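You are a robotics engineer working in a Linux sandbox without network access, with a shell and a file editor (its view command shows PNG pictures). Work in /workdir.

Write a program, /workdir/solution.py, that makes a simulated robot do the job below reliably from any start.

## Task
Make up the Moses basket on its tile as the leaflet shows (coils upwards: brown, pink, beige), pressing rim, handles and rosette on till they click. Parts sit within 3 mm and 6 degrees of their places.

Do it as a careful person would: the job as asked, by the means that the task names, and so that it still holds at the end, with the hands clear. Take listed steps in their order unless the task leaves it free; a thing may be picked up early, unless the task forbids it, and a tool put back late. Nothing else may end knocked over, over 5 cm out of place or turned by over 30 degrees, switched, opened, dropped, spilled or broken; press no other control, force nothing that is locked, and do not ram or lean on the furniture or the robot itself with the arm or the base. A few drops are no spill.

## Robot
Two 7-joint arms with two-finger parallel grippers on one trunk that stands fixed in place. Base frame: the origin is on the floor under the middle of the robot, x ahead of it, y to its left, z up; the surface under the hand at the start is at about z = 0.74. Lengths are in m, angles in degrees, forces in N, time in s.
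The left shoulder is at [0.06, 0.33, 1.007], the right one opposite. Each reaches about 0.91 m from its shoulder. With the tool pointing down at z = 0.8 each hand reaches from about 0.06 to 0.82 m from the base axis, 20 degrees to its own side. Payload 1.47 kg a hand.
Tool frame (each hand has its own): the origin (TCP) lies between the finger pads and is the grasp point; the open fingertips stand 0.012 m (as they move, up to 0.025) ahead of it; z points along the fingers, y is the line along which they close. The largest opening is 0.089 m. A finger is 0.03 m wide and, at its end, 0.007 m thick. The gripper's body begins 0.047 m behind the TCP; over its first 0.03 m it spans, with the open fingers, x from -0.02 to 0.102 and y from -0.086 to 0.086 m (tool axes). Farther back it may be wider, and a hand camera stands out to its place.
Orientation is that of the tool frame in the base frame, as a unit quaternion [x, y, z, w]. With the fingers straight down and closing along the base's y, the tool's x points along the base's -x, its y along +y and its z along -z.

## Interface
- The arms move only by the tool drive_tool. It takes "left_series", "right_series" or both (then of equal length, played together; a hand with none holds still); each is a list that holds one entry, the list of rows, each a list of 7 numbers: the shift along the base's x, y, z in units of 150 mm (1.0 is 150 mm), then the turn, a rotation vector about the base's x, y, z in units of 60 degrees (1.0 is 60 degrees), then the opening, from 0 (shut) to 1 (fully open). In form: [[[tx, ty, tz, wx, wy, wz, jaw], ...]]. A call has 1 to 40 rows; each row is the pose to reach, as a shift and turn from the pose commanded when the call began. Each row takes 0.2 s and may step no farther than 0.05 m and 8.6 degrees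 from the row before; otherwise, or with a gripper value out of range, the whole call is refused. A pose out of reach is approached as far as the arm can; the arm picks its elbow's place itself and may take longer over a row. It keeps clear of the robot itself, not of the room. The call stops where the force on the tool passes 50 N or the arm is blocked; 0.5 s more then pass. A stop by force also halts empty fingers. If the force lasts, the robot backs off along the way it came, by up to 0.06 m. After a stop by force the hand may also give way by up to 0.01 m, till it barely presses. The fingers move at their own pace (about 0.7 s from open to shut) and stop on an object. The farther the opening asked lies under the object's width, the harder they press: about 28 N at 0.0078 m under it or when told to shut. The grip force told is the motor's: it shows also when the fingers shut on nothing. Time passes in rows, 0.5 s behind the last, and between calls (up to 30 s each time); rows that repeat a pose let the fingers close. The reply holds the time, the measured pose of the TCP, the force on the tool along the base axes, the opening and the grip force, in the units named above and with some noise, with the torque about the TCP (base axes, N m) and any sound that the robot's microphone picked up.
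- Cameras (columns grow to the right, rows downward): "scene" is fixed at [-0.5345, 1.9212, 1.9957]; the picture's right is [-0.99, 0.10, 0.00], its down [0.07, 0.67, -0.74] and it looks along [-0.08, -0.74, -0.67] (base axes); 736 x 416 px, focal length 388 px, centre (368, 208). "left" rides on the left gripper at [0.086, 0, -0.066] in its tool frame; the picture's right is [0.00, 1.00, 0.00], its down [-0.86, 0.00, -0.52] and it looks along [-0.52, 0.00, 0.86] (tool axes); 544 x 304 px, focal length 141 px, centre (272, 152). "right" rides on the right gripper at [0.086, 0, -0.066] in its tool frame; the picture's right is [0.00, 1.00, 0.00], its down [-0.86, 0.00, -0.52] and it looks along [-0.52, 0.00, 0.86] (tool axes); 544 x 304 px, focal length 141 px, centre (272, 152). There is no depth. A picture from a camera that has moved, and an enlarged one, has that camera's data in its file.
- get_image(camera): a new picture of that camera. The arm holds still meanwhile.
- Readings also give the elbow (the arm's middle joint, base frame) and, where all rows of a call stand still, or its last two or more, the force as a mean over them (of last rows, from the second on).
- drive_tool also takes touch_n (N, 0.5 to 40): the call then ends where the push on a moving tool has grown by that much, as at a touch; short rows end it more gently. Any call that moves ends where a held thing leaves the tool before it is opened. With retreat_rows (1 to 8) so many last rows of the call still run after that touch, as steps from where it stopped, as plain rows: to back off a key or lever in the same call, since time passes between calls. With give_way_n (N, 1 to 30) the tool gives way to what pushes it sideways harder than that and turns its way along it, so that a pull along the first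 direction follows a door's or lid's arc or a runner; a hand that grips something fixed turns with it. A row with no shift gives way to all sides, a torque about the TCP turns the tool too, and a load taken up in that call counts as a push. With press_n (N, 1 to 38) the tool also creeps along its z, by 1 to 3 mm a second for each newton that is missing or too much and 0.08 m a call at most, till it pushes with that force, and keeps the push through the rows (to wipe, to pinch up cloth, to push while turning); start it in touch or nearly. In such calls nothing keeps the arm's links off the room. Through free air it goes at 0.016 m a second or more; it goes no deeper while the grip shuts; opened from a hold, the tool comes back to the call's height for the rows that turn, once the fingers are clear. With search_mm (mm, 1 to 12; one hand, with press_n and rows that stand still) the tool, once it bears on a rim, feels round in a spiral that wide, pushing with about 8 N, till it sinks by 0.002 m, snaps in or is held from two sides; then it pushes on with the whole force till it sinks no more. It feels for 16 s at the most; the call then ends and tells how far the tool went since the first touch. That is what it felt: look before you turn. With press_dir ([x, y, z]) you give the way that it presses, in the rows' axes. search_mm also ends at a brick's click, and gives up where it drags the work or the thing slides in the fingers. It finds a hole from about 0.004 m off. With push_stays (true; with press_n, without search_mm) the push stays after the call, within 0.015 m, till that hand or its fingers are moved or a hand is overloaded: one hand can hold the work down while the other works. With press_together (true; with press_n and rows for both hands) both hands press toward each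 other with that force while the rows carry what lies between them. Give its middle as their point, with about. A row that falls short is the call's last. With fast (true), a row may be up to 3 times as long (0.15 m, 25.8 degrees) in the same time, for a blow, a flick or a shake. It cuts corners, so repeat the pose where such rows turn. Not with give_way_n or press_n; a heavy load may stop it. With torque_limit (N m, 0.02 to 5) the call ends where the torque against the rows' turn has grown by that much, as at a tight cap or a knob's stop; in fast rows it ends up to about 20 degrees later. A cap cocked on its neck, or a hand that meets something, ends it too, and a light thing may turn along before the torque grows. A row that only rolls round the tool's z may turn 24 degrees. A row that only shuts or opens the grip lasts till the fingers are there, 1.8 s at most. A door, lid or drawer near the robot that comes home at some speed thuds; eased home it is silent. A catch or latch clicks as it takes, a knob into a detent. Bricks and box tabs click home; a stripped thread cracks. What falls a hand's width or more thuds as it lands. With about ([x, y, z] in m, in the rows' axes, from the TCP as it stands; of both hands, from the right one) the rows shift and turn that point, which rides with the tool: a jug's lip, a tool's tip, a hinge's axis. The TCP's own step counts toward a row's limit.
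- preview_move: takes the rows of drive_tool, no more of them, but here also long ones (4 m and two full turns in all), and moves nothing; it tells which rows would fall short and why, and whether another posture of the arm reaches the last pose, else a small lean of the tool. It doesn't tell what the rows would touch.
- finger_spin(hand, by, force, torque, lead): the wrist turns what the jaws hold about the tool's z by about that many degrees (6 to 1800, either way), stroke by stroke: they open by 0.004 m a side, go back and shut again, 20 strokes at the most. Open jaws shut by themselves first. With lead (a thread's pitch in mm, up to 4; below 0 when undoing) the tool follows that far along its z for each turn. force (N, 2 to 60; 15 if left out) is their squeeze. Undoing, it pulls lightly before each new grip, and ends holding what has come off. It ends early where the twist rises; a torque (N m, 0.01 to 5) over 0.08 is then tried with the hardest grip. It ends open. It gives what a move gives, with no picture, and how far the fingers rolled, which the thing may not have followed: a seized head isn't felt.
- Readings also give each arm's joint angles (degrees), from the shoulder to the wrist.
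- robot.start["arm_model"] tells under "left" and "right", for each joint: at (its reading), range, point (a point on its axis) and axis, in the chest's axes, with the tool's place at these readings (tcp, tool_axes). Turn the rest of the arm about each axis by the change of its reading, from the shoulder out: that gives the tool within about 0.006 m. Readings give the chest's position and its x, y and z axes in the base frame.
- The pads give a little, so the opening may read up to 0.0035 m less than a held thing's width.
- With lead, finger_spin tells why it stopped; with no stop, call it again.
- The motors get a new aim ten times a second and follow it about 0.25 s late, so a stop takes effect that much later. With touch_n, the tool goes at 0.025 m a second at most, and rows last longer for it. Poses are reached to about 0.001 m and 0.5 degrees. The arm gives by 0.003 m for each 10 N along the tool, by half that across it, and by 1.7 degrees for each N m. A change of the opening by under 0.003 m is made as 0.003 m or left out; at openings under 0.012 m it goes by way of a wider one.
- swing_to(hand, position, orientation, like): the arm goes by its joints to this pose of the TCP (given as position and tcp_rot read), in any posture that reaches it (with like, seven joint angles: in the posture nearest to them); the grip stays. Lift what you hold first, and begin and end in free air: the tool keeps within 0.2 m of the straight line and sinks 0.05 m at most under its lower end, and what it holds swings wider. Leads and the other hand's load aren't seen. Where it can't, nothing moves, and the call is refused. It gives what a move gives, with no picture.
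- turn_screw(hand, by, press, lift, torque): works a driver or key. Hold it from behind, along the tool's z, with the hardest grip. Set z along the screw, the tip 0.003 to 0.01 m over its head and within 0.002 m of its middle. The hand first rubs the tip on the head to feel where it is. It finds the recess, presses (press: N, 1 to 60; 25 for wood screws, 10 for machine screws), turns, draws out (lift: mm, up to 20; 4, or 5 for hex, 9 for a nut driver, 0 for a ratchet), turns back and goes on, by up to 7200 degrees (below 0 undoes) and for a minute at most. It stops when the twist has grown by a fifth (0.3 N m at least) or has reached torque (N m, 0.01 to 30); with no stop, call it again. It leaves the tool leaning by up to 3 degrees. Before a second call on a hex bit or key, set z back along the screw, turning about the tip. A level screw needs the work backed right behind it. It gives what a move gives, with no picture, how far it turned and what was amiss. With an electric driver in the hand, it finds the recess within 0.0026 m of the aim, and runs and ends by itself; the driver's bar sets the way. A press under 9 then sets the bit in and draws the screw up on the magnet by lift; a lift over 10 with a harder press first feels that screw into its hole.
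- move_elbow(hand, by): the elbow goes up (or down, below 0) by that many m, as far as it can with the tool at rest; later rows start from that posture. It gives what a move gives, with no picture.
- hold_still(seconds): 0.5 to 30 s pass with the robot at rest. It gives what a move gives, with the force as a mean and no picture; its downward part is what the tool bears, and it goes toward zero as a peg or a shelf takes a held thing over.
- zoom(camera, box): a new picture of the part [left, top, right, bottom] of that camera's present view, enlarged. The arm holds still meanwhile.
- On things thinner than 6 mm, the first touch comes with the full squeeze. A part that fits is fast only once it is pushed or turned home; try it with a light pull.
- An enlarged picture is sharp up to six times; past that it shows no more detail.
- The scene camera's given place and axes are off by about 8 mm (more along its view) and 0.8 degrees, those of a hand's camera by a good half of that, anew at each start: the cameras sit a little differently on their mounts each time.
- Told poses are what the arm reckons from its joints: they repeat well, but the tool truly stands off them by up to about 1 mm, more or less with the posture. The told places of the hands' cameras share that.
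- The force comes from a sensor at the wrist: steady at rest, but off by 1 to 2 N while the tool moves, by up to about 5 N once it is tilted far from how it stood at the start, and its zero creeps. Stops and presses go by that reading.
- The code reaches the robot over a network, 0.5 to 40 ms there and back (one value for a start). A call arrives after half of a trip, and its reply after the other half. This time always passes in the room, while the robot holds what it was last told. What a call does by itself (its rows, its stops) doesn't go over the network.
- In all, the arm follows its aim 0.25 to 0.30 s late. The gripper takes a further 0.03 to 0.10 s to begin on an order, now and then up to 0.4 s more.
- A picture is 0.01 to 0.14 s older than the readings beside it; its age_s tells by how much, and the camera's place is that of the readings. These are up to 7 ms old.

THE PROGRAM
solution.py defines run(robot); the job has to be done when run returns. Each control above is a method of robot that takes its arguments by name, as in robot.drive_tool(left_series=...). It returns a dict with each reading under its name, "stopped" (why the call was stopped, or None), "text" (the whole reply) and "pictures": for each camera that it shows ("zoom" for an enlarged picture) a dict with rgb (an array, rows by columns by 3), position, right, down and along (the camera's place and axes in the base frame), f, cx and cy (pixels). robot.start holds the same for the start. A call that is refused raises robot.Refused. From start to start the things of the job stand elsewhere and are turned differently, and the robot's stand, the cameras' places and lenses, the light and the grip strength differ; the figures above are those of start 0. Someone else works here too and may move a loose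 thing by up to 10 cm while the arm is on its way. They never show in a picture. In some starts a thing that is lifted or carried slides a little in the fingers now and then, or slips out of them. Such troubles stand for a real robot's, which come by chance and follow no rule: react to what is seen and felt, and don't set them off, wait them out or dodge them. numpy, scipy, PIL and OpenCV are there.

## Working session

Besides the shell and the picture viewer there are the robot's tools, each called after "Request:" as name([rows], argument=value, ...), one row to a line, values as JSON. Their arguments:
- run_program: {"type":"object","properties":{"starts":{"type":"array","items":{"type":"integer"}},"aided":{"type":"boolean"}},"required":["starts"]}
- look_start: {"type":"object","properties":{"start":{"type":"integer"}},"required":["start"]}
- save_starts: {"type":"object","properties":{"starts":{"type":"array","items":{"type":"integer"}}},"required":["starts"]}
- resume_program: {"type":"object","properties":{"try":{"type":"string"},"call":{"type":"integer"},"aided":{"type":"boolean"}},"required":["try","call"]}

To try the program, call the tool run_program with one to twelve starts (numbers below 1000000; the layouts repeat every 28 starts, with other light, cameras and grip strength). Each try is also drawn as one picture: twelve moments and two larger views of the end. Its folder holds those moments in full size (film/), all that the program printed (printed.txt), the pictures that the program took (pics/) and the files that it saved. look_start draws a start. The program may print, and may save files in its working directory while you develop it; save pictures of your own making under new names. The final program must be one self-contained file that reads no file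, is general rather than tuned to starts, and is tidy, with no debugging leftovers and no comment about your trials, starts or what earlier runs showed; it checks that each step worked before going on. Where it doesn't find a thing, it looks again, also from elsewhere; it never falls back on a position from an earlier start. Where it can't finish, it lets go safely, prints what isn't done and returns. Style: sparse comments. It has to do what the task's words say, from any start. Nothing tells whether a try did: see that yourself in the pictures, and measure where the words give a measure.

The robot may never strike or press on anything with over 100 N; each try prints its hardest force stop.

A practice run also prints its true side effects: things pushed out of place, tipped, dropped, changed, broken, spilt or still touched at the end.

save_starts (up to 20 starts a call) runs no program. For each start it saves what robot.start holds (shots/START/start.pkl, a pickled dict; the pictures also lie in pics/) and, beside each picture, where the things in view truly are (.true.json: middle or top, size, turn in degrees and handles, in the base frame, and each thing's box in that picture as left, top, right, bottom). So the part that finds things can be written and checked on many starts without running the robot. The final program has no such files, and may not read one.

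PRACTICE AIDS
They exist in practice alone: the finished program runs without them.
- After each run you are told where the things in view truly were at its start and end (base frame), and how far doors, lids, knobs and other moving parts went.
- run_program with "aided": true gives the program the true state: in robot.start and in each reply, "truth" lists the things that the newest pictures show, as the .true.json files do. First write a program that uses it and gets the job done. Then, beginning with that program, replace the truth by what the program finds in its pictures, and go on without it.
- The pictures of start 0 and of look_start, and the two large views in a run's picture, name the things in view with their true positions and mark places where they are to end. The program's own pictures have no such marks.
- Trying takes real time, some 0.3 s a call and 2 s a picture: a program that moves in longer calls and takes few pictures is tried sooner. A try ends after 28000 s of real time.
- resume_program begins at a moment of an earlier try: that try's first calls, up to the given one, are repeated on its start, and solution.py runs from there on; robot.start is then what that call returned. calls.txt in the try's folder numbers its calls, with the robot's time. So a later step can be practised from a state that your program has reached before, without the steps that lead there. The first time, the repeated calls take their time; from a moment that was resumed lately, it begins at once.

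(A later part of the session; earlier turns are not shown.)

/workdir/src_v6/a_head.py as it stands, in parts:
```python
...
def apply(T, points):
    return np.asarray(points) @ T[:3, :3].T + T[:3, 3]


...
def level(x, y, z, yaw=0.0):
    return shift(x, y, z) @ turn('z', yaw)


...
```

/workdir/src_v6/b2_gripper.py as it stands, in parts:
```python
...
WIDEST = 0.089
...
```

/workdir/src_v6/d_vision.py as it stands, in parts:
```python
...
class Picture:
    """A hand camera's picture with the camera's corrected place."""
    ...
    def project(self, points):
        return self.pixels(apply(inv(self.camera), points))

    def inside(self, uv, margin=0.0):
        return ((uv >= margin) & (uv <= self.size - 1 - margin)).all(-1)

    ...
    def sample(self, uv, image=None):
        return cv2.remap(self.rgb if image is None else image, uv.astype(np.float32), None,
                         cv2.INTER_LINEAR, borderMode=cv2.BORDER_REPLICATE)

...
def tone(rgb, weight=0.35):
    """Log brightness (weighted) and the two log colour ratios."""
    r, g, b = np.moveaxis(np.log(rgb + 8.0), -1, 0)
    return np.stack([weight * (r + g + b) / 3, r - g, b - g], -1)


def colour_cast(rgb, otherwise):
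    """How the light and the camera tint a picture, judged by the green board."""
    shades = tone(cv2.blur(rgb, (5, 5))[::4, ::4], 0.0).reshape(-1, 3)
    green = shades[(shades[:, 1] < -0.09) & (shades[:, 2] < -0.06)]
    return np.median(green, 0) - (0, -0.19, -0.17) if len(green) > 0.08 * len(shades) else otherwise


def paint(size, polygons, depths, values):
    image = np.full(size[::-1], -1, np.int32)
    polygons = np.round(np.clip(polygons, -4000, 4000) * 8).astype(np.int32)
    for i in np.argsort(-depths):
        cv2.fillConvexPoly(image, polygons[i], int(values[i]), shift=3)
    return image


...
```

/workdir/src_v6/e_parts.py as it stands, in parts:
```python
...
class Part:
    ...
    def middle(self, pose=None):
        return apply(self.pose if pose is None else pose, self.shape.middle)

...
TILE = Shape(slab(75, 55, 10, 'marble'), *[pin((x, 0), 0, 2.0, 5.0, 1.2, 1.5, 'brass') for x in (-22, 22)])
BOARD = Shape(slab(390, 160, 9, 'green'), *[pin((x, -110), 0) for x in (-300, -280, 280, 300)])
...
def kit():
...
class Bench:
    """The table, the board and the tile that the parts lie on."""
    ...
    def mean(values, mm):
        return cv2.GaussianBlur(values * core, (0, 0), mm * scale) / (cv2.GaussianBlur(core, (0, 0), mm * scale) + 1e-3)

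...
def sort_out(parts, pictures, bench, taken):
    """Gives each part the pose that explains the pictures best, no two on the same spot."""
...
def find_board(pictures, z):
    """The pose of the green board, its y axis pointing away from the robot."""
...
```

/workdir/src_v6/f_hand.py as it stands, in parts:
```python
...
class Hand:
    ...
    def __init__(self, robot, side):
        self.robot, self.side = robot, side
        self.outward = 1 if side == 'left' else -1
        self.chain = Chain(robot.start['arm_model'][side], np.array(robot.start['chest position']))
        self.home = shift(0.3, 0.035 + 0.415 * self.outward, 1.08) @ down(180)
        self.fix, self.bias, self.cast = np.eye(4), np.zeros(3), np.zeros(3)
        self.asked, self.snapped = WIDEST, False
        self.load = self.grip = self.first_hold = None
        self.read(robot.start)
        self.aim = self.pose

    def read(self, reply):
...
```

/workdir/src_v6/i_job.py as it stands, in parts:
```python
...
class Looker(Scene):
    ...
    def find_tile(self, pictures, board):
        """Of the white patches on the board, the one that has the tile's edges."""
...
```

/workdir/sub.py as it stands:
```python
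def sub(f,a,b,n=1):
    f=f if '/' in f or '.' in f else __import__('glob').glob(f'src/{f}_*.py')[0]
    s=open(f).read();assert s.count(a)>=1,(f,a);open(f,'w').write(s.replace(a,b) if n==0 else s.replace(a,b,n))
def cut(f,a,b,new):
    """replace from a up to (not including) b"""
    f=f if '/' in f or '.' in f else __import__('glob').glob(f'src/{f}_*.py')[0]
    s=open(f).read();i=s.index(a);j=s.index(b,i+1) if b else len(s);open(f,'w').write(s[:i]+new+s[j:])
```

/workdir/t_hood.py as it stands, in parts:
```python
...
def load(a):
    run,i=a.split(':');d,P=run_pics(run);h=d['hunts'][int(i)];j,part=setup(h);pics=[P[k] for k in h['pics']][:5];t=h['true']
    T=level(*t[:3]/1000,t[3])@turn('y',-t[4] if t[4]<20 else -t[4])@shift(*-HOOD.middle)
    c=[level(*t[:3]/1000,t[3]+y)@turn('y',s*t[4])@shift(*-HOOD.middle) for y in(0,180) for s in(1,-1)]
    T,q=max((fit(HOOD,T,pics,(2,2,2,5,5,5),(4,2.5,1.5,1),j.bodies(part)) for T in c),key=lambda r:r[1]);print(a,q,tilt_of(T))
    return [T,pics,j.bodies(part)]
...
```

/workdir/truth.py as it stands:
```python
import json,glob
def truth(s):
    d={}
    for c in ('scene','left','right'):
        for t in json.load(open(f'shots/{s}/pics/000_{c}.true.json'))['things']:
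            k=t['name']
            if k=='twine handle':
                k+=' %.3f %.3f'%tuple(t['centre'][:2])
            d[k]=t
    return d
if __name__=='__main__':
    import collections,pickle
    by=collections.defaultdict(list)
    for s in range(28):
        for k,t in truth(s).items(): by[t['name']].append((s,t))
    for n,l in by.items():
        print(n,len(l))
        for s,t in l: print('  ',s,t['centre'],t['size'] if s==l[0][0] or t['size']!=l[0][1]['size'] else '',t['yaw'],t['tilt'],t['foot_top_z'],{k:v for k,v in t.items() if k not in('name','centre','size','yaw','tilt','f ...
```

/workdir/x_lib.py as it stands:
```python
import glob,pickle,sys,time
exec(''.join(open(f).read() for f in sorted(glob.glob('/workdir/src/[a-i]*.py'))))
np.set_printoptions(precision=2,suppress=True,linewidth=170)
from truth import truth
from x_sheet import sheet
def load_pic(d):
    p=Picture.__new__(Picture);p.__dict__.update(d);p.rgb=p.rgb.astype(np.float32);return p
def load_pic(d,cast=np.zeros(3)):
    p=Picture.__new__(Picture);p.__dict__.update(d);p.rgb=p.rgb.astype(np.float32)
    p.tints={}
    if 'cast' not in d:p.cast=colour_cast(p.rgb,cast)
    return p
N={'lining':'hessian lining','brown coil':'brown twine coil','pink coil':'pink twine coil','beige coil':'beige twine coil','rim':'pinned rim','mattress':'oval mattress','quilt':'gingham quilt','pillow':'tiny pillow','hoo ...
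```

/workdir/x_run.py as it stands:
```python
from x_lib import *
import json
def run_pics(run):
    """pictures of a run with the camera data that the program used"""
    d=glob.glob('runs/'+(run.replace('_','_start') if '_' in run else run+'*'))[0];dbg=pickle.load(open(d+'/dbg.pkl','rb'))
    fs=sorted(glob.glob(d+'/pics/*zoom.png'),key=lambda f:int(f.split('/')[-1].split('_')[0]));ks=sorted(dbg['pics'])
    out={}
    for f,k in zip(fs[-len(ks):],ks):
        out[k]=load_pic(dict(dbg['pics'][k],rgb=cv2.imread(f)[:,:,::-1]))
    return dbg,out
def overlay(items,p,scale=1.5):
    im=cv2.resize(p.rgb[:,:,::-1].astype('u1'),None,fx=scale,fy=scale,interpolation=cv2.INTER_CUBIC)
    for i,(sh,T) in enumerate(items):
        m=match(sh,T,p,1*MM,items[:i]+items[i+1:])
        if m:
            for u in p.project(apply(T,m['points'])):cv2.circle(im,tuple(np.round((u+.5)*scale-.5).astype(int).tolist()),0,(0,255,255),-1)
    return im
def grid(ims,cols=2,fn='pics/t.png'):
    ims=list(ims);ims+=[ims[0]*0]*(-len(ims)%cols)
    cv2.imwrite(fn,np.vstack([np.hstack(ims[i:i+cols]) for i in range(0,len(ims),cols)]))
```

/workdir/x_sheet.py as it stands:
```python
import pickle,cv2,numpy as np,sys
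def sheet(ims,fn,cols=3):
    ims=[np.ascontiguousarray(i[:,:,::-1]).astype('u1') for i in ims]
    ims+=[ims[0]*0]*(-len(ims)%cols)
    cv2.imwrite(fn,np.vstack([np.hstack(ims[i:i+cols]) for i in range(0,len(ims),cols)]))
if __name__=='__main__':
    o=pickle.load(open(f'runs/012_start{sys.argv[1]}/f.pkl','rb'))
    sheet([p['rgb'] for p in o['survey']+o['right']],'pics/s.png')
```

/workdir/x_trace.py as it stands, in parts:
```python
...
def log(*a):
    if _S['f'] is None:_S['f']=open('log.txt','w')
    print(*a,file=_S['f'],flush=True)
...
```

```bash
cd /workdir; cat > t_cast.py <<'E'
from x_lib import *
import os
def start_pics():
    for s in sorted(int(x) for x in os.listdir('shots')):
        st=pickle.load(open(f'shots/{s}/start.pkl','rb'));T=truth(s);b=T['green project board']
        for side in('left','right'):
            yield s,side,Picture(st['pictures'][side],np.eye(4),np.zeros(3),WIDEST,np.zeros(3)),level(*b['centre'][:2],.749,b['yaw'])
def true_tones(p,B):
    g=np.mgrid[-.38:.38:.01,-.15:.15:.01].transpose(1,2,0);g=apply(B,np.dstack([g,0*g[...,0]]));uv=p.project(g);ok=p.inside(uv,3)
    sh=tone(p.sample(uv,cv2.blur(p.rgb,(3,3))),1.)[ok]
    g=np.mgrid[-.38:.38:.01,-.3:-.18:.01].transpose(1,2,0);g=apply(B,np.dstack([g,0*g[...,0]-.009]));uv=p.project(g);ok=p.inside(uv,3)
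    return np.median(sh,0),np.median(tone(p.sample(uv,cv2.blur(p.rgb,(3,3))),1.)[ok],0)
if __name__=='__main__':
    R=[];ids=[]
    for s,side,p,B in start_pics():
        b,t=true_tones(p,B);R.append(np.r_[b,t,p.cast[1:]]);ids.append((s,side))
    R=np.array(R);np.set_printoptions(precision=3)
    for q in(0,2,10,50,90,98,100):print(q,np.nanpercentile(np.c_[R[:,:6],R[:,1]+R[:,2],R[:,4]+R[:,5],R[:,3:6]-R[:,:3]],q,axis=0))
    err=np.abs(R[:,6:]-(R[:,1:3]-(-.19,-.17))).max(1)
    print('bad',[(ids[i],R[i,1:3].round(2),R[i,6:].round(2)) for i in np.flatnonzero(err>.04)],len(R))
E
python t_cast.py
```

```text
Traceback (most recent call last):
  File "/workdir/t_cast.py", line 15, in <module>
    for s,side,p,B in start_pics():
                      ~~~~~~~~~~^^
  File "/workdir/t_cast.py", line 5, in start_pics
    st=pickle.load(open(f'shots/{s}/start.pkl','rb'));T=truth(s);b=T['green project board']
                                                                   ~^^^^^^^^^^^^^^^^^^^^^^^
KeyError: 'green project board'
```

```bash
cd /workdir && python - <<'E'
from sub import *
sub('t_cast.py',"b=T['green project board']","t=T.get('small marble tile');b=T.get('green project board') or t and dict(t,centre=[t['centre'][0]+.085,t['centre'][1]])\n        if not b:continue")
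E
python t_cast.py 2>&1 | grep -v Warn
```

```text
0 [ 4.365 -0.285 -0.244  5.066 -0.027 -0.18  -0.413 -0.111  0.5    0.187  0.005]
2 [ 4.471 -0.257 -0.218  5.111 -0.003 -0.153 -0.406 -0.09   0.539  0.21   0.04 ]
10 [ 4.541 -0.233 -0.2    5.182  0.018 -0.137 -0.387 -0.073  0.575  0.235  0.055]
50 [ 4.688 -0.195 -0.165  5.323  0.054 -0.101 -0.357 -0.044  0.634  0.252  0.064]
90 [ 4.785 -0.154 -0.123  5.422  0.089 -0.062 -0.32  -0.014  0.708  0.258  0.07 ]
98 [ 4.858 -0.141 -0.079  5.496  0.104 -0.025 -0.3    0.001  0.776  0.261  0.073]
100 [ 4.943 -0.125 -0.055  5.547  0.123 -0.    -0.274  0.022  0.844  0.27   0.09 ]
bad [((5, 'right'), array([-0.26, -0.15]), array([0., 0.])), ((6, 'left'), array([-0.25, -0.11]), array([0., 0.])), ((7, 'right'), array([-0.14, -0.17]), array([0., 0.])), ((12, 'left'), array([-0.14, -0.2 ]), array([0., 0.])), ((13, 'left'), array([-0.24, -0.09]), array([0., 0.])), ((13, 'right'), array([-0.23, -0.1 ]), array([0., 0.])), ((17, 'left'), array([-0.15, -0.21]), array([0., 0.])), ((25, 'right'), array([-0.15, -0.2 ]), array([0., 0.])), ((26, 'left'), array([-0.17, -0.22]), array([0., 0.])), ((1005, 'right'), array([-0.23, -0.07]), array([0., 0.])), ((1011, 'left'), array([-0.28, -0.06]), array([0., 0.])), ((1012, 'left'), array([-0.24, -0.1 ]), array([0., 0.])), ((1012, 'right'), array([-0.25, -0.08]), array([0., 0.])), ((1015, 'right'), array([-0.16, -0.23]), array([0., 0.])), ((1016, 'right'), array([-0.19, -0.12]), array([0., 0.])), ((1018, 'right'), array([-0.19, -0.22]), array([0., 0.])), ((1020, 'right'), array([-0.13, -0.21]), array([0., 0.])), ((1021, 'left'), array([-0.15, -0.16]), array([0., 0.])), ((1022, 'right'), array([-0.2 , -0.13]), array([0., 0.])), ((1026, 'left'), array([-0.23, -0.09]), array([0., 0.])), ((1026, 'right'), array([-0.21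, -0.08]), array([0., 0.])), ((1029, 'right'), array([-0.23, -0.13]), array([0., 0.])), ((1032, 'right'), array([-0.15, -0.16]), array([0., 0.])), ((1046, 'left'), array([-0.23, -0.17]), array([0., 0.])), ((1048, 'left'), array([-0.19, -0.08]), array([0., 0.])), ((1048, 'right'), array([-0.22, -0.06]), array([0., 0.])), ((1052, 'left'), array([-0.14, -0.22]), array([0., 0.])), ((1053, 'right'), array([-0.21, -0.13]), array([0., 0.])), ((1056, 'right'), array([-0.15, -0.18]), array([0., 0.])), ((1057, 'right'), array([-0.15, -0.24]), array([0., 0.]))] 176
```

```bash
cd /workdir && python - <<'E'
from sub import *
cut('d','def colour_cast','def paint','''def colour_cast(rgb, otherwise, least=0.08):
    """How the light and the camera tint a picture, judged by the green board if that much of it shows."""
    shades = tone(cv2.blur(rgb, (5, 5))[::4, ::4], 0.0).reshape(-1, 3)
    green = shades[(shades[:, 1] < -0.08) & (shades.sum(1) < -0.22)]
    return np.median(green, 0) - (0, -0.19, -0.17) if len(green) > least * len(shades) else otherwise


''')
sub('f','''        self.fix, self.bias, self.cast = np.eye(4), np.zeros(3), np.zeros(3)
''','''        self.fix, self.bias = np.eye(4), np.zeros(3)
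        self.cast = colour_cast(np.float32(robot.start['pictures'][side]['rgb']), np.zeros(3), 0.015)
''')
sub('t_cast.py',"b,t=true_tones(p,B);","b,t=true_tones(p,B);p.cast=colour_cast(p.rgb,np.full(3,9.),.015);")
sub('t_cast.py',"err>.04","err>.02")
E
python t_cast.py 2>&1 | tail -1
cat > /tmp/b.py <<'E'
import sys;sys.path.insert(0,'/workdir')
from x_run import *
for run in sorted(glob.glob('runs/03[34]_start*')):
    d,P=run_pics(run[5:].replace('start',''));ks=sorted(P)
    out=[]
    for side in('left','right'):
        L=[]
        for k in ks:
            p=P[k]
            if p.side!=side:continue
            sh=tone(cv2.blur(p.rgb,(5,5))[::4,::4],1.).reshape(-1,3);g=sh[(sh[:,1]<-.08)&(sh[:,1:].sum(1)<-.22)]
            if len(g)>.08*len(sh):L.append(np.median(g,0))
        L=np.array(L);out.append('%s n%d over %s all %s sd %s'%(side[0],len(L),L[:3].mean(0).round(2),np.median(L,0).round(2),L.std(0).round(3)))
    print(run[5:],*out)
E
timeout 500 python /tmp/b.py
```

```text
bad [((6, 'right'), array([-0.16, -0.14]), array([0.01, 0.02])), ((1021, 'left'), array([-0.15, -0.16]), array([0.02, 0.01])), ((1023, 'left'), array([-0.18, -0.14]), array([-0.01,  0.03])), ((1023, 'right'), array([-0.16, -0.14]), array([-0.  ,  0.02])), ((1048, 'left'), array([-0.19, -0.08]), array([-0.04,  0.09])), ((1056, 'right'), array([-0.15, -0.18]), array([ 0.02, -0.01]))] 176
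033_start1 l n98 over [ 4.67 -0.2  -0.16] all [ 4.61 -0.2  -0.16] sd [0.07 0.   0.01] r n168 over [ 4.49 -0.21 -0.14] all [ 4.49 -0.21 -0.14] sd [0.11 0.   0.  ]
033_start19 l n48 over [ 4.6  -0.23 -0.15] all [ 4.54 -0.23 -0.15] sd [0.11 0.   0.01] r n135 over [ 4.59 -0.19 -0.17] all [ 4.59 -0.18 -0.18] sd [0.07 0.   0.  ]
033_start20 l n93 over [ 4.61 -0.22 -0.14] all [ 4.52 -0.21 -0.14] sd [0.08 0.01 0.01] r n185 over [ 4.54 -0.22 -0.14] all [ 4.56 -0.22 -0.14] sd [0.12 0.   0.  ]
033_start21 l n125 over [ 4.62 -0.2  -0.16] all [ 4.69 -0.21 -0.16] sd [0.09 0.   0.  ] r n433 over [ 4.5  -0.21 -0.16] all [ 4.52 -0.21 -0.16] sd [0.08 0.   0.  ]
033_start22 l n80 over [ 4.59 -0.24 -0.19] all [ 4.48 -0.24 -0.19] sd [0.1  0.01 0.01] r n175 over [ 4.48 -0.25 -0.16] all [ 4.54 -0.23 -0.17] sd [0.13 0.01 0.01]
033_start23 l n117 over [ 4.51 -0.19 -0.16] all [ 4.48 -0.19 -0.16] sd [0.16 0.   0.01] r n129 over [ 4.41 -0.23 -0.15] all [ 4.41 -0.22 -0.15] sd [0.08 0.   0.  ]
033_start24 l n39 over [ 4.59 -0.18 -0.14] all [ 4.51 -0.18 -0.14] sd [0.2  0.01 0.01] r n157 over [ 4.44 -0.21 -0.12] all [ 4.5  -0.21 -0.12] sd [0.11 0.   0.  ]
033_start26 l n55 over [ 4.54 -0.18 -0.22] all [ 4.65 -0.18 -0.21] sd [0.09 0.   0.  ] r n286 over [ 4.47 -0.21 -0.17] all [ 4.47 -0.21 -0.17] sd [0.08 0.   0.  ]
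033_start27 l n131 over [ 4.68 -0.17 -0.18] all [ 4.67 -0.18 -0.18] sd [0.1 0.  0. ] r n114 over [ 4.67 -0.19 -0.16] all [ 4.69 -0.19 -0.16] sd [0.09 0.   0.  ]
033_start3 l n70 over [ 4.54 -0.21 -0.17] all [ 4.45 -0.2  -0.18] sd [0.08 0.01 0.01] r n128 over [ 4.61 -0.21 -0.17] all [ 4.65 -0.21 -0.17] sd [0.12 0.   0.  ]
033_start6 l n369 over [ 4.39 -0.3  -0.11] all [ 4.36 -0.3  -0.12] sd [0.08 0.01 0.01] r n178 over [ 4.62 -0.18 -0.18] all [ 4.56 -0.21 -0.15] sd [0.11 0.03 0.03]
033_start7 l n336 over [ 4.48 -0.18 -0.19] all [ 4.5  -0.19 -0.19] sd [0.12 0.   0.  ] r n111 over [ 4.62 -0.15 -0.17] all [ 4.55 -0.15 -0.17] sd [0.12 0.   0.  ]
034_start28 l n46 over [ 4.61 -0.24 -0.12] all [ 4.61 -0.24 -0.12] sd [0.09 0.01 0.  ] r n158 over [ 4.68 -0.26 -0.11] all [ 4.65 -0.26 -0.11] sd [0.08 0.   0.  ]
034_start30 l n59 over [ 4.31 -0.16 -0.17] all [ 4.28 -0.16 -0.17] sd [0.09 0.   0.01] r n141 over [ 4.49 -0.16 -0.2 ] all [ 4.52 -0.16 -0.2 ] sd [0.11 0.   0.  ]
034_start34 l n86 over [ 4.45 -0.16 -0.17] all [ 4.45 -0.16 -0.17] sd [0.09 0.   0.  ] r n181 over [ 4.54 -0.16 -0.2 ] all [ 4.5  -0.16 -0.2 ] sd [0.12 0.   0.  ]
034_start35 l n129 over [ 4.6  -0.24 -0.15] all [ 4.57 -0.24 -0.15] sd [0.08 0.01 0.01] r n109 over [ 4.56 -0.23 -0.14] all [ 4.53 -0.23 -0.15] sd [0.14 0.01 0.01]
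034_start36 l n48 over [ 4.39 -0.14 -0.19] all [ 4.35 -0.14 -0.19] sd [0.14 0.01 0.01] r n134 over [ 4.26 -0.14 -0.19] all [ 4.33 -0.14 -0.19] sd [0.1  0.01 0.  ]
034_start37 l n43 over [ 4.61 -0.2  -0.16] all [ 4.5  -0.2  -0.16] sd [0.12 0.   0.  ] r n133 over [ 4.62 -0.21 -0.14] all [ 4.63 -0.21 -0.14] sd [0.12 0.   0.  ]
034_start38 l n128 over [ 4.54 -0.25 -0.11] all [ 4.5  -0.24 -0.12] sd [0.11 0.   0.01] r n162 over [ 4.7  -0.23 -0.15] all [ 4.68 -0.23 -0.15] sd [0.13 0.   0.  ]
034_start41 l n189 over [ 4.56 -0.21 -0.19] all [ 4.54 -0.2  -0.19] sd [0.09 0.   0.  ] r n177 over [ 4.56 -0.25 -0.14] all [ 4.54 -0.24 -0.15] sd [0.08 0.   0.  ]
034_start49 l n97 over [ 4.57 -0.2  -0.18] all [ 4.61 -0.2  -0.18] sd [0.1 0.  0. ] r n351 over [ 4.6  -0.22 -0.14] all [ 4.62 -0.22 -0.14] sd [0.08 0.   0.  ]
034_start52 l n37 over [ 4.65 -0.19 -0.19] all [ 4.57 -0.18 -0.19] sd [0.15 0.   0.01] r n321 over [ 4.52 -0.18 -0.21] all [ 4.53 -0.19 -0.21] sd [0.08 0.   0.  ]
034_start53 l n6 over [ 4.66 -0.23 -0.13] all [ 4.68 -0.23 -0.13] sd [0.05 0.   0.  ] r n16 over [ 4.52 -0.38 -0.04] all [ 4.52 -0.38 -0.04] sd [0.08 0.   0.  ]
034_start54 l n58 over [ 4.47 -0.21 -0.14] all [ 4.4  -0.21 -0.14] sd [0.1 0.  0. ] r n141 over [ 4.51 -0.24 -0.12] all [ 4.49 -0.24 -0.12] sd [0.1 0.  0. ]
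```

```bash
cd /workdir && cat > /tmp/b.py <<'E'
import sys;sys.path.insert(0,'/workdir')
from x_run import *
def bt(rgb):
    sh=tone(cv2.blur(np.float32(rgb),(5,5))[::4,::4],1.).reshape(-1,3);g=sh[(sh[:,1]<-.08)&(sh[:,1:].sum(1)<-.22)]
    return np.median(g,0).round(2) if len(g)>.015*len(sh) else None
for run in('033_6','034_53','033_22','034_38'):
    d,P=run_pics(run);ks=sorted(P)
    for side in('left','right'):
        print(run,side,'start',bt(cv2.imread('runs/%s/pics/000_%s.png'%(run.replace('_','_start'),side))[:,:,::-1]))
        kk=[k for k in ks if P[k].side==side]
        print('   ',*['%d:%s'%(k,bt(P[k].rgb)) for k in kk[:3]+kk[3::max(1,len(kk)//7)]])
E
python /tmp/b.py
```

```text
033_6 left start [ 4.51 -0.26 -0.12]
    7:None 10:[ 4.46 -0.3  -0.11] 13:[ 4.4  -0.3  -0.11] 58:[ 4.31 -0.3  -0.12] 496:[ 4.28 -0.3  -0.11] 908:[ 4.68 -0.23 -0.18] 1158:[ 4.32 -0.3  -0.12] 1420:[ 4.32 -0.3  -0.12] 1654:[ 4.51 -0.3  -0.11] 1937:[ 4.44 -0.29 -0.12] 2195:[ 4.43 -0.28 -0.13]
033_6 right start [ 4.68 -0.18 -0.15]
    20:[ 4.47 -0.21 -0.14] 23:[ 4.76 -0.17 -0.21] 26:None 29:None 222:[ 4.62 -0.22 -0.14] 503:[ 4.54 -0.21 -0.16] 736:[ 4.45 -0.23 -0.14] 1120:[ 4.66 -0.17 -0.21] 1523:[ 4.68 -0.17 -0.2 ] 1867:[ 4.66 -0.18 -0.19]
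034_53 left start [ 4.71 -0.22 -0.13]
    7:[ 4.73 -0.23 -0.13] 10:[ 4.64 -0.23 -0.13] 13:[ 4.62 -0.23 -0.13] 42:[ 4.76 -0.23 -0.13] 45:[ 4.71 -0.23 -0.13] 48:[ 4.69 -0.23 -0.13] 77:None 80:[ 4.79 -0.23 -0.13] 83:[ 4.67 -0.23 -0.13]
034_53 right start [ 4.66 -0.37 -0.05]
    20:[ 4.57 -0.38 -0.04] 23:[ 4.5  -0.38 -0.04] 26:[ 4.48 -0.38 -0.04] 29:[ 4.59 -0.38 -0.05] 35:[ 4.51 -0.38 -0.05] 58:[ 4.51 -0.38 -0.04] 64:[ 4.72 -0.38 -0.05] 70:[ 4.48 -0.38 -0.05] 93:[ 4.51 -0.39 -0.04] 99:None 105:[ 4.55 -0.38 -0.05]
033_22 left start [ 4.52 -0.24 -0.17]
    7:[ 4.76 -0.24 -0.2 ] 10:[ 4.69 -0.24 -0.2 ] 13:[ 4.6  -0.24 -0.2 ] 58:[ 4.46 -0.24 -0.18] 226:[ 4.48 -0.24 -0.19] 413:[ 4.67 -0.23 -0.22] 811:[ 4.48 -0.24 -0.19] 849:None 931:[ 4.54 -0.24 -0.2 ] 971:[ 4.43 -0.25 -0.18] 1016:[ 4.26 -0.24 -0.17]
033_22 right start [ 4.66 -0.22 -0.17]
    20:[ 4.45 -0.25 -0.16] 23:[ 4.51 -0.26 -0.15] 26:[ 4.51 -0.26 -0.15] 29:[ 4.48 -0.23 -0.16] 177:[ 4.56 -0.25 -0.16] 338:[ 4.61 -0.22 -0.2 ] 445:[ 4.46 -0.26 -0.16] 534:[ 4.76 -0.23 -0.19] 619:[ 4.55 -0.23 -0.17] 715:[ 4.69 -0.23 -0.19] 1021:[ 4.53 -0.23 -0.17]
034_38 left start [ 4.57 -0.24 -0.11]
    7:[ 4.57 -0.25 -0.11] 10:[ 4.53 -0.25 -0.11] 13:[ 4.57 -0.25 -0.11] 58:[ 4.5  -0.24 -0.12] 266:[ 4.49 -0.24 -0.12] 523:[ 4.55 -0.25 -0.12] 776:[ 4.49 -0.25 -0.11] 837:[ 4.6  -0.25 -0.11] 896:[ 4.53 -0.24 -0.12] 965:[ 4.48 -0.24 -0.1 ]
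034_38 right start [ 4.73 -0.22 -0.15]
    20:[ 4.66 -0.23 -0.15] 23:[ 4.7  -0.23 -0.15] 26:[ 4.74 -0.23 -0.15] 29:[ 4.73 -0.22 -0.15] 155:[ 4.72 -0.23 -0.15] 282:[ 4.58 -0.23 -0.15] 410:[ 4.72 -0.23 -0.15] 491:[ 4.7  -0.23 -0.15] 631:[ 4.29 -0.23 -0.15] 734:[ 4.79 -0.23 -0.15]
```

```bash
cd /workdir && python - <<'E'
from sub import *
cut('d','def colour_cast','def paint','''def rough_cast(rgb):
    """About how the light and the camera tint a wide picture, judged by its lightest part, the table."""
    shades = tone(np.float32(rgb), 1.0).reshape(-1, 3)
    light = shades[shades[:, 0] >= np.percentile(shades[:, 0], 70)]
    return np.median(light, 0) * (0, 1, 1) - (0, 0.06, -0.1)


def colour_cast(rgb, rough):
    """The tint of a picture, judged by the green board if enough of that shows."""
    shades = tone(cv2.blur(rgb, (5, 5))[::4, ::4], 0.0).reshape(-1, 3) - rough
    green = shades[(shades[:, 1] < -0.08) & (shades.sum(1) < -0.22)]
    return rough + np.median(green, 0) - (0, -0.19, -0.17) if len(green) > 0.08 * len(shades) else rough


''')
sub('f','''colour_cast(np.float32(robot.start['pictures'][side]['rgb']), np.zeros(3), 0.015)''','''rough_cast(robot.start['pictures'][side]['rgb'])''')
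sub('t_cast.py',"p.cast=colour_cast(p.rgb,np.full(3,9.),.015);","p.cast=rough_cast(p.rgb);")
sub('t_cast.py',"err>.02","err>.035")
E
python t_cast.py 2>&1 | tail -1; python - <<'E'
from x_lib import *
print(rough_cast(cv2.imread('runs/034_start53/pics/000_right.png')[:,:,::-1]))
E
cat > t_var.py <<'E'
from x_run import *
from t_chk import R
def variant(p,gain,cast,rough):
    q=copy.copy(p);q.tints={}
    q.rgb=np.clip(p.rgb*gain*np.exp(1.08*np.array([cast[0],0,cast[1]])),0,255).astype(np.float32)
    q.cast=colour_cast(q.rgb,rough);return q
def test(run,variants):
    d,P=run_pics(run);ks=sorted(P)[:9];pics=[P[k] for k in ks]
    st={s:cv2.imread('runs/%s/pics/000_%s.png'%(run.replace('_','_start'),s))[:,:,::-1] for s in('left','right')}
    things={(t['name'],*np.round(t['centre'][:2],2)):t for p in pics for t in (p.truth or [])}.values()
    for gain,cast in variants:
        rough={s:rough_cast(np.clip(st[s]*gain*np.exp(1.08*np.array([cast[0],0,cast[1]])),0,255)) for s in st};qs=[]
        for p in pics:
            q=variant(p,gain,cast,rough[p.side]);rough[p.side]=q.cast;q.camera=q.told@d['fix'][p.side];qs.append(q)
        board=find_board(qs,.749)
        if board is None:print(run,gain,cast,'NO BOARD');continue
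        tile=Looker.find_tile(None,qs,board)
        if tile is None:print(run,gain,cast,'NO TILE');continue
        parts=kit();bad=[]
        for p,T in zip(parts,sort_out(parts,qs,Bench(board,tile),[])):
            e=T is not None and min([np.linalg.norm(p.middle(T)[:2]-t['centre'][:2]) for t in things if t['name']==N[p.name]]+[9])
            if T is None or e>.008:bad.append((p.name,e and round(e*1000)))
        print(run,gain,cast,'tile',(tile[:2,3]*1000).round(),bad,flush=True)
if __name__=='__main__':
    for run in sys.argv[2:]:test(run,eval(sys.argv[1]))
E
(timeout 560 python t_var.py "[(1,(0,0)),(.7,(0,0)),(1.3,(0,0)),(1,(.2,-.15)),(1,(-.2,.15))]" 034_53 034_36 034_38 > /tmp/v1.txt 2>&1 &
timeout 560 python t_var.py "[(1,(0,0)),(.7,(0,0)),(1.3,(0,0)),(1,(.2,-.15)),(1,(-.2,.15))]" 034_28 034_30 034_54 > /tmp/v2.txt 2>&1; wait; cat /tmp/v1.txt /tmp/v2.txt)
```

```text
bad [((1, 'left'), array([-0.19, -0.16]), array([-0.04,  0.03])), ((6, 'right'), array([-0.16, -0.14]), array([-0.04,  0.03])), ((17, 'left'), array([-0.15, -0.21]), array([-0.05, -0.03])), ((1005, 'left'), array([-0.15, -0.17]), array([-0.06, -0.  ])), ((1017, 'right'), array([-0.18, -0.17]), array([-0.04,  0.01])), ((1019, 'right'), array([-0.16, -0.15]), array([-0.02,  0.02])), ((1021, 'left'), array([-0.15, -0.16]), array([ 0.04, -0.03])), ((1022, 'left'), array([-0.16, -0.14]), array([-0.05,  0.02])), ((1023, 'right'), array([-0.16, -0.14]), array([-0.03,  0.03])), ((1043, 'right'), array([-0.17, -0.18]), array([-0.05, -0.01])), ((1054, 'right'), array([-0.19, -0.18]), array([-0.06,  0.02]))] 176
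[ 0.   -0.17  0.12]
034_53 1 (0, 0) tile [ 555. -129.] []
034_53 0.7 (0, 0) tile [ 555. -129.] []
034_53 1.3 (0, 0) tile [ 555. -129.] []
034_53 1 (0.2, -0.15) tile [ 555. -129.] [('lining', False)]
034_53 1 (-0.2, 0.15) tile [ 555. -129.] []
034_36 1 (0, 0) tile [ 598. -181.] []
034_36 0.7 (0, 0) tile [ 598. -181.] []
034_36 1.3 (0, 0) tile [ 598. -181.] []
034_36 1 (0.2, -0.15) tile [ 598. -181.] []
034_36 1 (-0.2, 0.15) tile [ 598. -181.] []
034_38 1 (0, 0) tile [551. -32.] []
034_38 0.7 (0, 0) tile [551. -32.] []
034_38 1.3 (0, 0) tile [551. -32.] []
034_38 1 (0.2, -0.15) NO TILE
034_38 1 (-0.2, 0.15) tile [551. -32.] []
034_28 1 (0, 0) tile [ 549. -129.] []
034_28 0.7 (0, 0) tile [ 549. -129.] []
034_28 1.3 (0, 0) tile [ 549. -129.] []
034_28 1 (0.2, -0.15) NO BOARD
034_28 1 (-0.2, 0.15) tile [ 549. -129.] []
034_30 1 (0, 0) tile [ 550. -181.] []
034_30 0.7 (0, 0) tile [ 550. -181.] []
034_30 1.3 (0, 0) tile [ 550. -181.] []
034_30 1 (0.2, -0.15) NO BOARD
034_30 1 (-0.2, 0.15) tile [ 550. -181.] []
034_54 1 (0, 0) tile [ 550. -130.] []
034_54 0.7 (0, 0) tile [ 550. -130.] []
034_54 1.3 (0, 0) tile [ 550. -130.] []
034_54 1 (0.2, -0.15) tile [ 550. -130.] []
034_54 1 (-0.2, 0.15) tile [ 550. -130.] []
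```

```bash
cd /workdir && python - <<'E'
from sub import *
sub('d','(shades[:, 1] < -0.08) & (shades.sum(1) < -0.22)','(shades[:, 1] < 0) & (shades.sum(1) < -0.23)')
sub('t_var.py',"        board=find_board(qs,.749)\n","        board=find_board(qs,.749);print('   casts',*[q.cast[1:].round(2) for q in qs[1::3]],end=' ')\n")
E
(timeout 560 python t_var.py "[(1,(.2,-.15)),(1,(.12,-.15)),(1,(.1,.1))]" 034_53 034_38 > /tmp/v1.txt 2>&1 &
timeout 560 python t_var.py "[(1,(.2,-.15)),(1,(.12,-.15)),(1,(-.1,-.1))]" 034_28 034_30 > /tmp/v2.txt 2>&1; wait; cat /tmp/v1.txt /tmp/v2.txt)
```

```text
   casts [ 0.15 -0.11] [ 0.   -0.02] [ 0.   -0.03] 034_53 1 (0.2, -0.15) tile [ 555. -129.] []
   casts [ 0.08 -0.11] [-0.08 -0.02] [-0.07 -0.03] 034_53 1 (0.12, -0.15) tile [ 555. -129.] []
   casts [0.06 0.14] [-0.1   0.23] [-0.09  0.22] 034_53 1 (0.1, 0.1) tile [ 555. -129.] []
   casts [ 0.14 -0.09] [ 0.16 -0.13] [ 0.17 -0.13] 034_38 1 (0.2, -0.15) tile [551. -32.] []
   casts [ 0.06 -0.09] [ 0.08 -0.13] [ 0.09 -0.13] 034_38 1 (0.12, -0.15) tile [551. -32.] []
   casts [0.04 0.16] [0.06 0.12] [0.06 0.12] 034_38 1 (0.1, 0.1) tile [551. -32.] []
   casts [ 0.14 -0.09] [-0.01 -0.1 ] [-0.01 -0.1 ] 034_28 1 (0.2, -0.15) NO BOARD
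   casts [ 0.06 -0.09] [ 0.05 -0.09] [ 0.05 -0.09] 034_28 1 (0.12, -0.15) tile [ 549. -129.] []
   casts [-0.15 -0.04] [-0.17 -0.04] [-0.17 -0.04] 034_28 1 (-0.1, -0.1) tile [ 549. -129.] []
   casts [ 0.22 -0.15] [ 0.07 -0.19] [ 0.07 -0.19] 034_30 1 (0.2, -0.15) NO BOARD
   casts [ 0.14 -0.15] [ 0.15 -0.18] [ 0.15 -0.18] 034_30 1 (0.12, -0.15) tile [ 550. -181.] []
   casts [-0.07 -0.1 ] [-0.07 -0.13] [-0.07 -0.13] 034_30 1 (-0.1, -0.1) tile [ 550. -181.] []
```

```bash
cd /workdir && python - <<'E'
from sub import *
sub('d','''    shades = tone(np.float32(rgb), 1.0).reshape(-1, 3)
    light = shades[shades[:, 0] >= np.percentile(shades[:, 0], 70)]
''','''    shades = tone(np.float32(rgb), 1.0)[np.max(rgb, -1) < 250]
    light = shades[shades[:, 0] >= np.percentile(shades[:, 0], 85)]
''')
sub('d',"judged by its lightest part, the table.","judged by the pale table where that is not burnt out.")
E
python t_cast.py 2>&1 | tail -1 | cut -c1-900
cat > /tmp/c.py <<'E'
import sys;sys.path.insert(0,'/workdir')
from t_cast import *
E=[]
for s,side,p,B in start_pics():
    row=[]
    for gain,cast in((1,(0,0)),(1,(.2,-.15)),(1,(-.2,.15)),(1.2,(.2,-.15)),(1,(-.1,-.1))):
        q=copy.copy(p);q.rgb=np.clip(p.rgb*gain*np.exp(1.08*np.array([cast[0],0,cast[1]])),0,255).astype(np.float32)
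        b,t=true_tones(q,B);row.append(rough_cast(q.rgb)[1:]-(b[1:]-(-.19,-.17)))
    E.append(row)
E=np.array(E)
for q in(0,2,50,98,100):print(q,np.percentile(E,q,axis=0).ravel())
E
python /tmp/c.py 2>&1 | grep -v Warn
(timeout 560 python t_var.py "[(1,(.2,-.15))]" 034_28 034_30)
```

```text
bad [((6, 'left'), array([-0.25, -0.11]), array([-0.08,  0.02])), ((6, 'right'), array([-0.16, -0.14]), array([-0.02,  0.02])), ((1012, 'left'), array([-0.24, -0.1 ]), array([-0.01,  0.02])), ((1019, 'right'), array([-0.16, -0.15]), array([-0.01,  0.03])), ((1021, 'left'), array([-0.15, -0.16]), array([ 0.04, -0.03])), ((1023, 'left'), array([-0.18, -0.14]), array([-0.03,  0.02])), ((1023, 'right'), array([-0.16, -0.14]), array([-0.04,  0.02])), ((1052, 'left'), array([-0.14, -0.22]), array([ 0.04, -0.08])), ((1056, 'left'), array([-0.21, -0.14]), array([-0.02, -0.01]))] 176
0 [-0.07 -0.05 -0.04 -0.03 -0.07 -0.05 -0.2  -0.02 -0.07 -0.06]
2 [-0.04 -0.04 -0.03 -0.02 -0.04 -0.03 -0.18 -0.02 -0.04 -0.04]
50 [-0.   -0.    0.01 -0.01 -0.01  0.    0.    0.   -0.01 -0.01]
98 [0.01 0.01 0.02 0.01 0.   0.02 0.02 0.15 0.   0.01]
100 [0.04 0.02 0.02 0.06 0.03 0.02 0.03 0.16 0.03 0.02]
   casts [ 0.14 -0.09] [ 0.13 -0.09] [ 0.13 -0.09] 034_28 1 (0.2, -0.15) tile [ 549. -129.] []
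   casts [ 0.22 -0.15] [ 0.22 -0.18] [ 0.23 -0.18] 034_30 1 (0.2, -0.15) tile [ 550. -181.] []
```

```bash
cd /workdir; cat > t_press.py <<'E'
import re,glob,sys,numpy as np
np.set_printoptions(precision=1,suppress=True,linewidth=200)
part=sys.argv[1]
for f in sorted(glob.glob('runs/0%s_start*/log.txt'%sys.argv[2])):
    L=open(f).read().split('\n')
    for i,l in enumerate(L):
        if l.startswith('  press_home '+part):
            rows=[];on=False
            for m in L[i+1:i+60]:
                if m.startswith(('==','  NOTE')):break
                g=re.search(r'drive (\w) (\d+) .*?\[([^\]]*)\] F \[([^\]]*)\] op ([\d.]+)/([\d.]+)(.*)',m)
                if not g:continue
                if 'touch_n' in m and 'STOP' in m:on=True
                if on:
                    rows.append((np.array(g[3].split(),float),np.array(g[4].split(),float),float(g[5]),float(g[6]),g[1]))
                    if 'snap' in m or (len(rows)>1 and rows[-1][1][2]<rows[-2][1][2]-5):break
            if len(rows)>1:
                k=int(np.argmax([r[1][2] for r in rows]));r=rows[k]
                print(f[5:-8].replace('start',''),r[4],rows[0][0][:2].round(),'n',len(rows)-1,'drift',r[0]-rows[0][0],'F',r[1],'op',r[2],r[3],'snap' if 'snap' in m else 'NO')
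E
python t_press.py rim "3[134]"
```

```text
031_0 r [ 550. -131.] n 6 drift [-3.5  0.3 -2.7] F [-4.6 -0.4 13.5] op 46.4 2.8 NO
031_0 r [ 550. -131.] n 9 drift [-1.6 -0.6 -2.3] F [-0.4 -0.6 23.1] op 47.1 7.1 snap
031_11 r [ 600. -178.] n 9 drift [-0.7 -0.3 -1.9] F [-0.3 -0.9 21.8] op 46.3 5.7 snap
031_12 l [601.  19.] n 11 drift [-1.7  1.2 -6. ] F [-0.6  1.5 20.2] op 46.3 4.8 snap
031_14 l [552. -31.] n 12 drift [-1.3  0.1 -1.8] F [-0.8  0.6 28.8] op 47.7 8.1 snap
031_15 r [ 602. -181.] n 10 drift [ 0.  -0.3 -2.4] F [-1.1 -0.5 25.2] op 47.2 6.4 snap
031_16 l [550. -31.] n 7 drift [-3.3  0.2 -1.4] F [-1.9  0.3 15.7] op 46.0 3.4 NO
031_16 l [550. -31.] n 12 drift [-2.9  0.2 -2.9] F [-1.4  1.2 30.1] op 48.0 9.5 snap
031_17 r [551. -29.] n 13 drift [-2.1 -0.4 -1.9] F [-1.3 -0.7 29.9] op 47.6 8.0 snap
031_18 l [549.  69.] n 9 drift [-0.5 -0.1 -2.1] F [ 0.1  0.8 24.2] op 46.3 7.0 snap
031_2 r [ 550. -179.] n 10 drift [-1.6 -0.4 -2.2] F [-1.8 -0.5 27. ] op 48.3 8.5 snap
031_4 r [601. -30.] n 9 drift [-1.6 -0.4 -0.7] F [ 0.   0.1 18.4] op 43.3 5.7 snap
031_5 r [599. -78.] n 11 drift [-3.2 -0.1 -2.6] F [ 0.1  1.  24.2] op 47.6 9.4 snap
031_9 r [ 552. -130.] n 12 drift [-1.7  0.  -2.7] F [-1.   0.2 30.7] op 48.3 9.4 snap
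033_1 r [ 600. -131.] n 8 drift [-0.4 -0.1 -2.1] F [-1.2 -0.7 21. ] op 46.5 4.7 snap
033_19 r [ 550. -129.] n 11 drift [-2.5 -0.5 -2.9] F [-1.7 -0.2 26.7] op 48.4 8.2 snap
033_20 r [ 552. -132.] n 7 drift [ 0.1  0.1 -2.1] F [-0.7 -0.1 19.3] op 46.9 4.2 snap
033_21 r [552. -30.] n 8 drift [-1.1 -0.5 -2.1] F [-1.5 -0.7 19.3] op 46.8 4.8 snap
033_22 l [550. -30.] n 5 drift [-5.4 -0.3 -0.6] F [-8.8  2.9 13.8] op 37.3 6.3 NO
033_22 l [551. -30.] n 9 drift [-1.6  0.9 -1.9] F [-0.7  0.5 20.8] op 46.1 6.7 snap
033_23 r [ 552. -131.] n 8 drift [-1.9  0.2 -2.1] F [-1.6 -0.7 21.5] op 45.6 4.9 snap
033_24 r [ 549. -129.] n 12 drift [-1.7 -0.2 -2.7] F [-1.6 -1.  29.8] op 48.5 10.3 snap
033_27 r [549. -28.] n 4 drift [ 0.  -0.2 -0.4] F [-1.3 -0.7  9.6] op 46.1 1.3 snap
033_3 r [552. -30.] n 11 drift [-1.4  0.2 -1.7] F [-1.6 -1.  25.6] op 48.1 7.2 snap
033_6 r [599.  18.] n 12 drift [-1.5 -1.3 -1.5] F [-0.6 -0.5 25.8] op 44.8 6.8 snap
033_7 l [551.  17.] n 10 drift [-1.2  0.6 -2.2] F [ 0.5  0.4 26.3] op 47.3 7.3 snap
034_28 r [ 548. -130.] n 11 drift [-1.6 -0.1 -2.7] F [-1.9 -0.6 28. ] op 48.3 8.5 snap
034_30 r [ 552. -182.] n 10 drift [-1.6 -0.1 -2.3] F [-1.2 -1.1 26.6] op 47.3 6.7 snap
034_34 r [602.  19.] n 13 drift [-1.9 -0.7 -2.4] F [-0.3  0.1 27.1] op 48.8 8.7 snap
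034_35 l [548.  20.] n 8 drift [-2.3  0.  -2.8] F [ 0.  -0.3 20.7] op 46.8 4.7 snap
034_36 r [ 598. -180.] n 8 drift [-0.5 -0.2 -1.6] F [-1.4 -0.7 19.9] op 47.3 5.5 snap
034_37 r [ 549. -129.] n 11 drift [-0.7 -0.1 -1.6] F [-2.7 -1.  27.5] op 47.6 6.9 snap
034_38 r [551. -33.] n 11 drift [-1.4 -0.2 -2.5] F [-1.8 -0.8 27.1] op 47.2 7.2 snap
034_41 r [600. -79.] n 10 drift [-2.9  0.  -2.1] F [-0.6  0.5 21. ] op 47.5 8.1 NO
034_49 r [552. -29.] n 9 drift [-1.1 -0.4 -2.1] F [-1.1 -0.3 21.9] op 46.7 5.4 snap
034_52 r [ 551. -130.] n 9 drift [-2.2 -0.1 -2.1] F [-1.1  1.4 26. ] op 47.7 8.3 snap
034_54 r [ 549. -132.] n 7 drift [-1.2  0.2 -2.2] F [-1.7 -1.2 21. ] op 46.6 5.2 snap
```

```bash
cd /workdir && sed -n 232,240p runs/034_start41/calls.txt | cut -c1-400; python t_press.py rosette "3[134]" | head -50
```

```text
232 414.8 s drive_tool
233 416.6 s drive_tool
234 419.0 s drive_tool
235 420.8 s drive_tool
236 422.6 s drive_tool
237 424.4 s drive_tool
238 426.2 s drive_tool
239 428.0 s drive_tool
240 429.8 s drive_tool
031_0 r [ 550. -177.] n 4 drift [-0.3 -0.6 -1.7] F [ 0.  -0.4  8.8] op 0.0 22.1 snap
031_11 r [ 600. -226.] n 2 drift [-0.3 -0.6 -1.4] F [-0.3 -0.2  5.1] op 0.0 21.9 snap
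031_12 r [602. -31.] n 4 drift [-0.8 -0.3 -1.5] F [-0.2  0.4  8.8] op 0.0 22.4 snap
031_14 r [553. -80.] n 3 drift [-0.4  0.  -1.5] F [ 0.  -0.8  9.5] op 0.0 22.3 snap
031_15 r [ 603. -231.] n 3 drift [-0.8 -0.6 -1.4] F [ 0.4 -0.6  5.9] op 0.0 22.2 snap
031_16 l [550. -80.] n 4 drift [-0.7  0.1 -1.3] F [0.3 0.2 8.8] op 0.0 21.9 snap
031_17 l [553. -77.] n 5 drift [-0.9 -0.5 -1.6] F [ 1.  -0.2 10.7] op 0.0 22.0 snap
031_18 l [548.  20.] n 2 drift [ 0.  -0.1 -1.1] F [0.  0.2 6.3] op 0.0 22.2 snap
031_2 r [ 551. -228.] n 3 drift [-0.5  0.1 -1.6] F [ 0.1 -0.3  7.8] op 0.0 22.1 snap
031_4 r [602. -81.] n 4 drift [-0.2  0.  -0.8] F [-0.6 -0.7  8.4] op 0.0 21.9 snap
031_5 r [ 599. -127.] n 3 drift [-0.6 -0.2 -0.6] F [ 0.3 -0.3  6.4] op 0.0 22.1 snap
031_9 r [ 552. -179.] n 4 drift [-1.1 -2.4 -1.8] F [-0.6 -1.2 10. ] op 0.0 21.9 snap
033_1 r [ 599. -180.] n 5 drift [-0.4 -1.  -1.7] F [ 0.4 -0.5 13.2] op 0.0 21.9 snap
033_19 r [ 550. -178.] n 4 drift [ 0.3 -0.1 -0.6] F [-0.3 -0.8  9.5] op 0.0 21.8 snap
033_20 r [ 553. -181.] n 4 drift [-0.1 -1.  -1.9] F [-0.2 -1.6 10.7] op 0.0 22.1 snap
033_22 l [551. -79.] n 3 drift [-0.6  0.2 -1.4] F [ 0.1 -0.6  6.7] op 0.0 22.0 snap
033_23 r [ 552. -180.] n 3 drift [-1.4 -0.1 -1.6] F [-0.7  0.1  8.2] op 0.0 22.4 snap
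033_27 l [549. -78.] n 3 drift [ 0.2  0.6 -1.5] F [1.  0.2 6.9] op 0.0 21.8 snap
033_3 l [552. -78.] n 3 drift [-0.8  0.1 -1.2] F [ 0.  -0.8  7.3] op 0.0 21.8 snap
034_28 r [ 549. -178.] n 2 drift [-0.4  0.  -1.5] F [ 0.2 -0.7  5.7] op 0.0 22.2 snap
034_30 r [ 553. -230.] n 4 drift [-0.9 -0.7 -1.7] F [-0.1 -0.9 10.5] op 0.0 22.4 snap
034_34 r [602. -30.] n 5 drift [-0.5 -0.7 -1.8] F [ 0.1 -1.1 11.1] op 0.0 22.1 snap
034_35 l [548. -29.] n 5 drift [-1.  -0.2 -1.8] F [ 0.9 -0.2 12.1] op 0.0 21.9 snap
034_36 r [ 598. -230.] n 3 drift [-0.4 -0.3 -1.4] F [ 0.3 -0.5  8.5] op 0.0 21.8 snap
034_37 r [ 550. -178.] n 4 drift [-0.1  0.  -0.5] F [-0.8 -0.2  9.7] op 0.0 22.2 snap
034_38 r [551. -81.] n 3 drift [ 0.3 -0.6 -0.3] F [ 0.1 -0.7  7.2] op 0.0 21.9 snap
034_54 r [ 550. -180.] n 4 drift [ 0.1 -0.1 -1.5] F [ 0.   0.  10.5] op 0.0 22.0 snap
```

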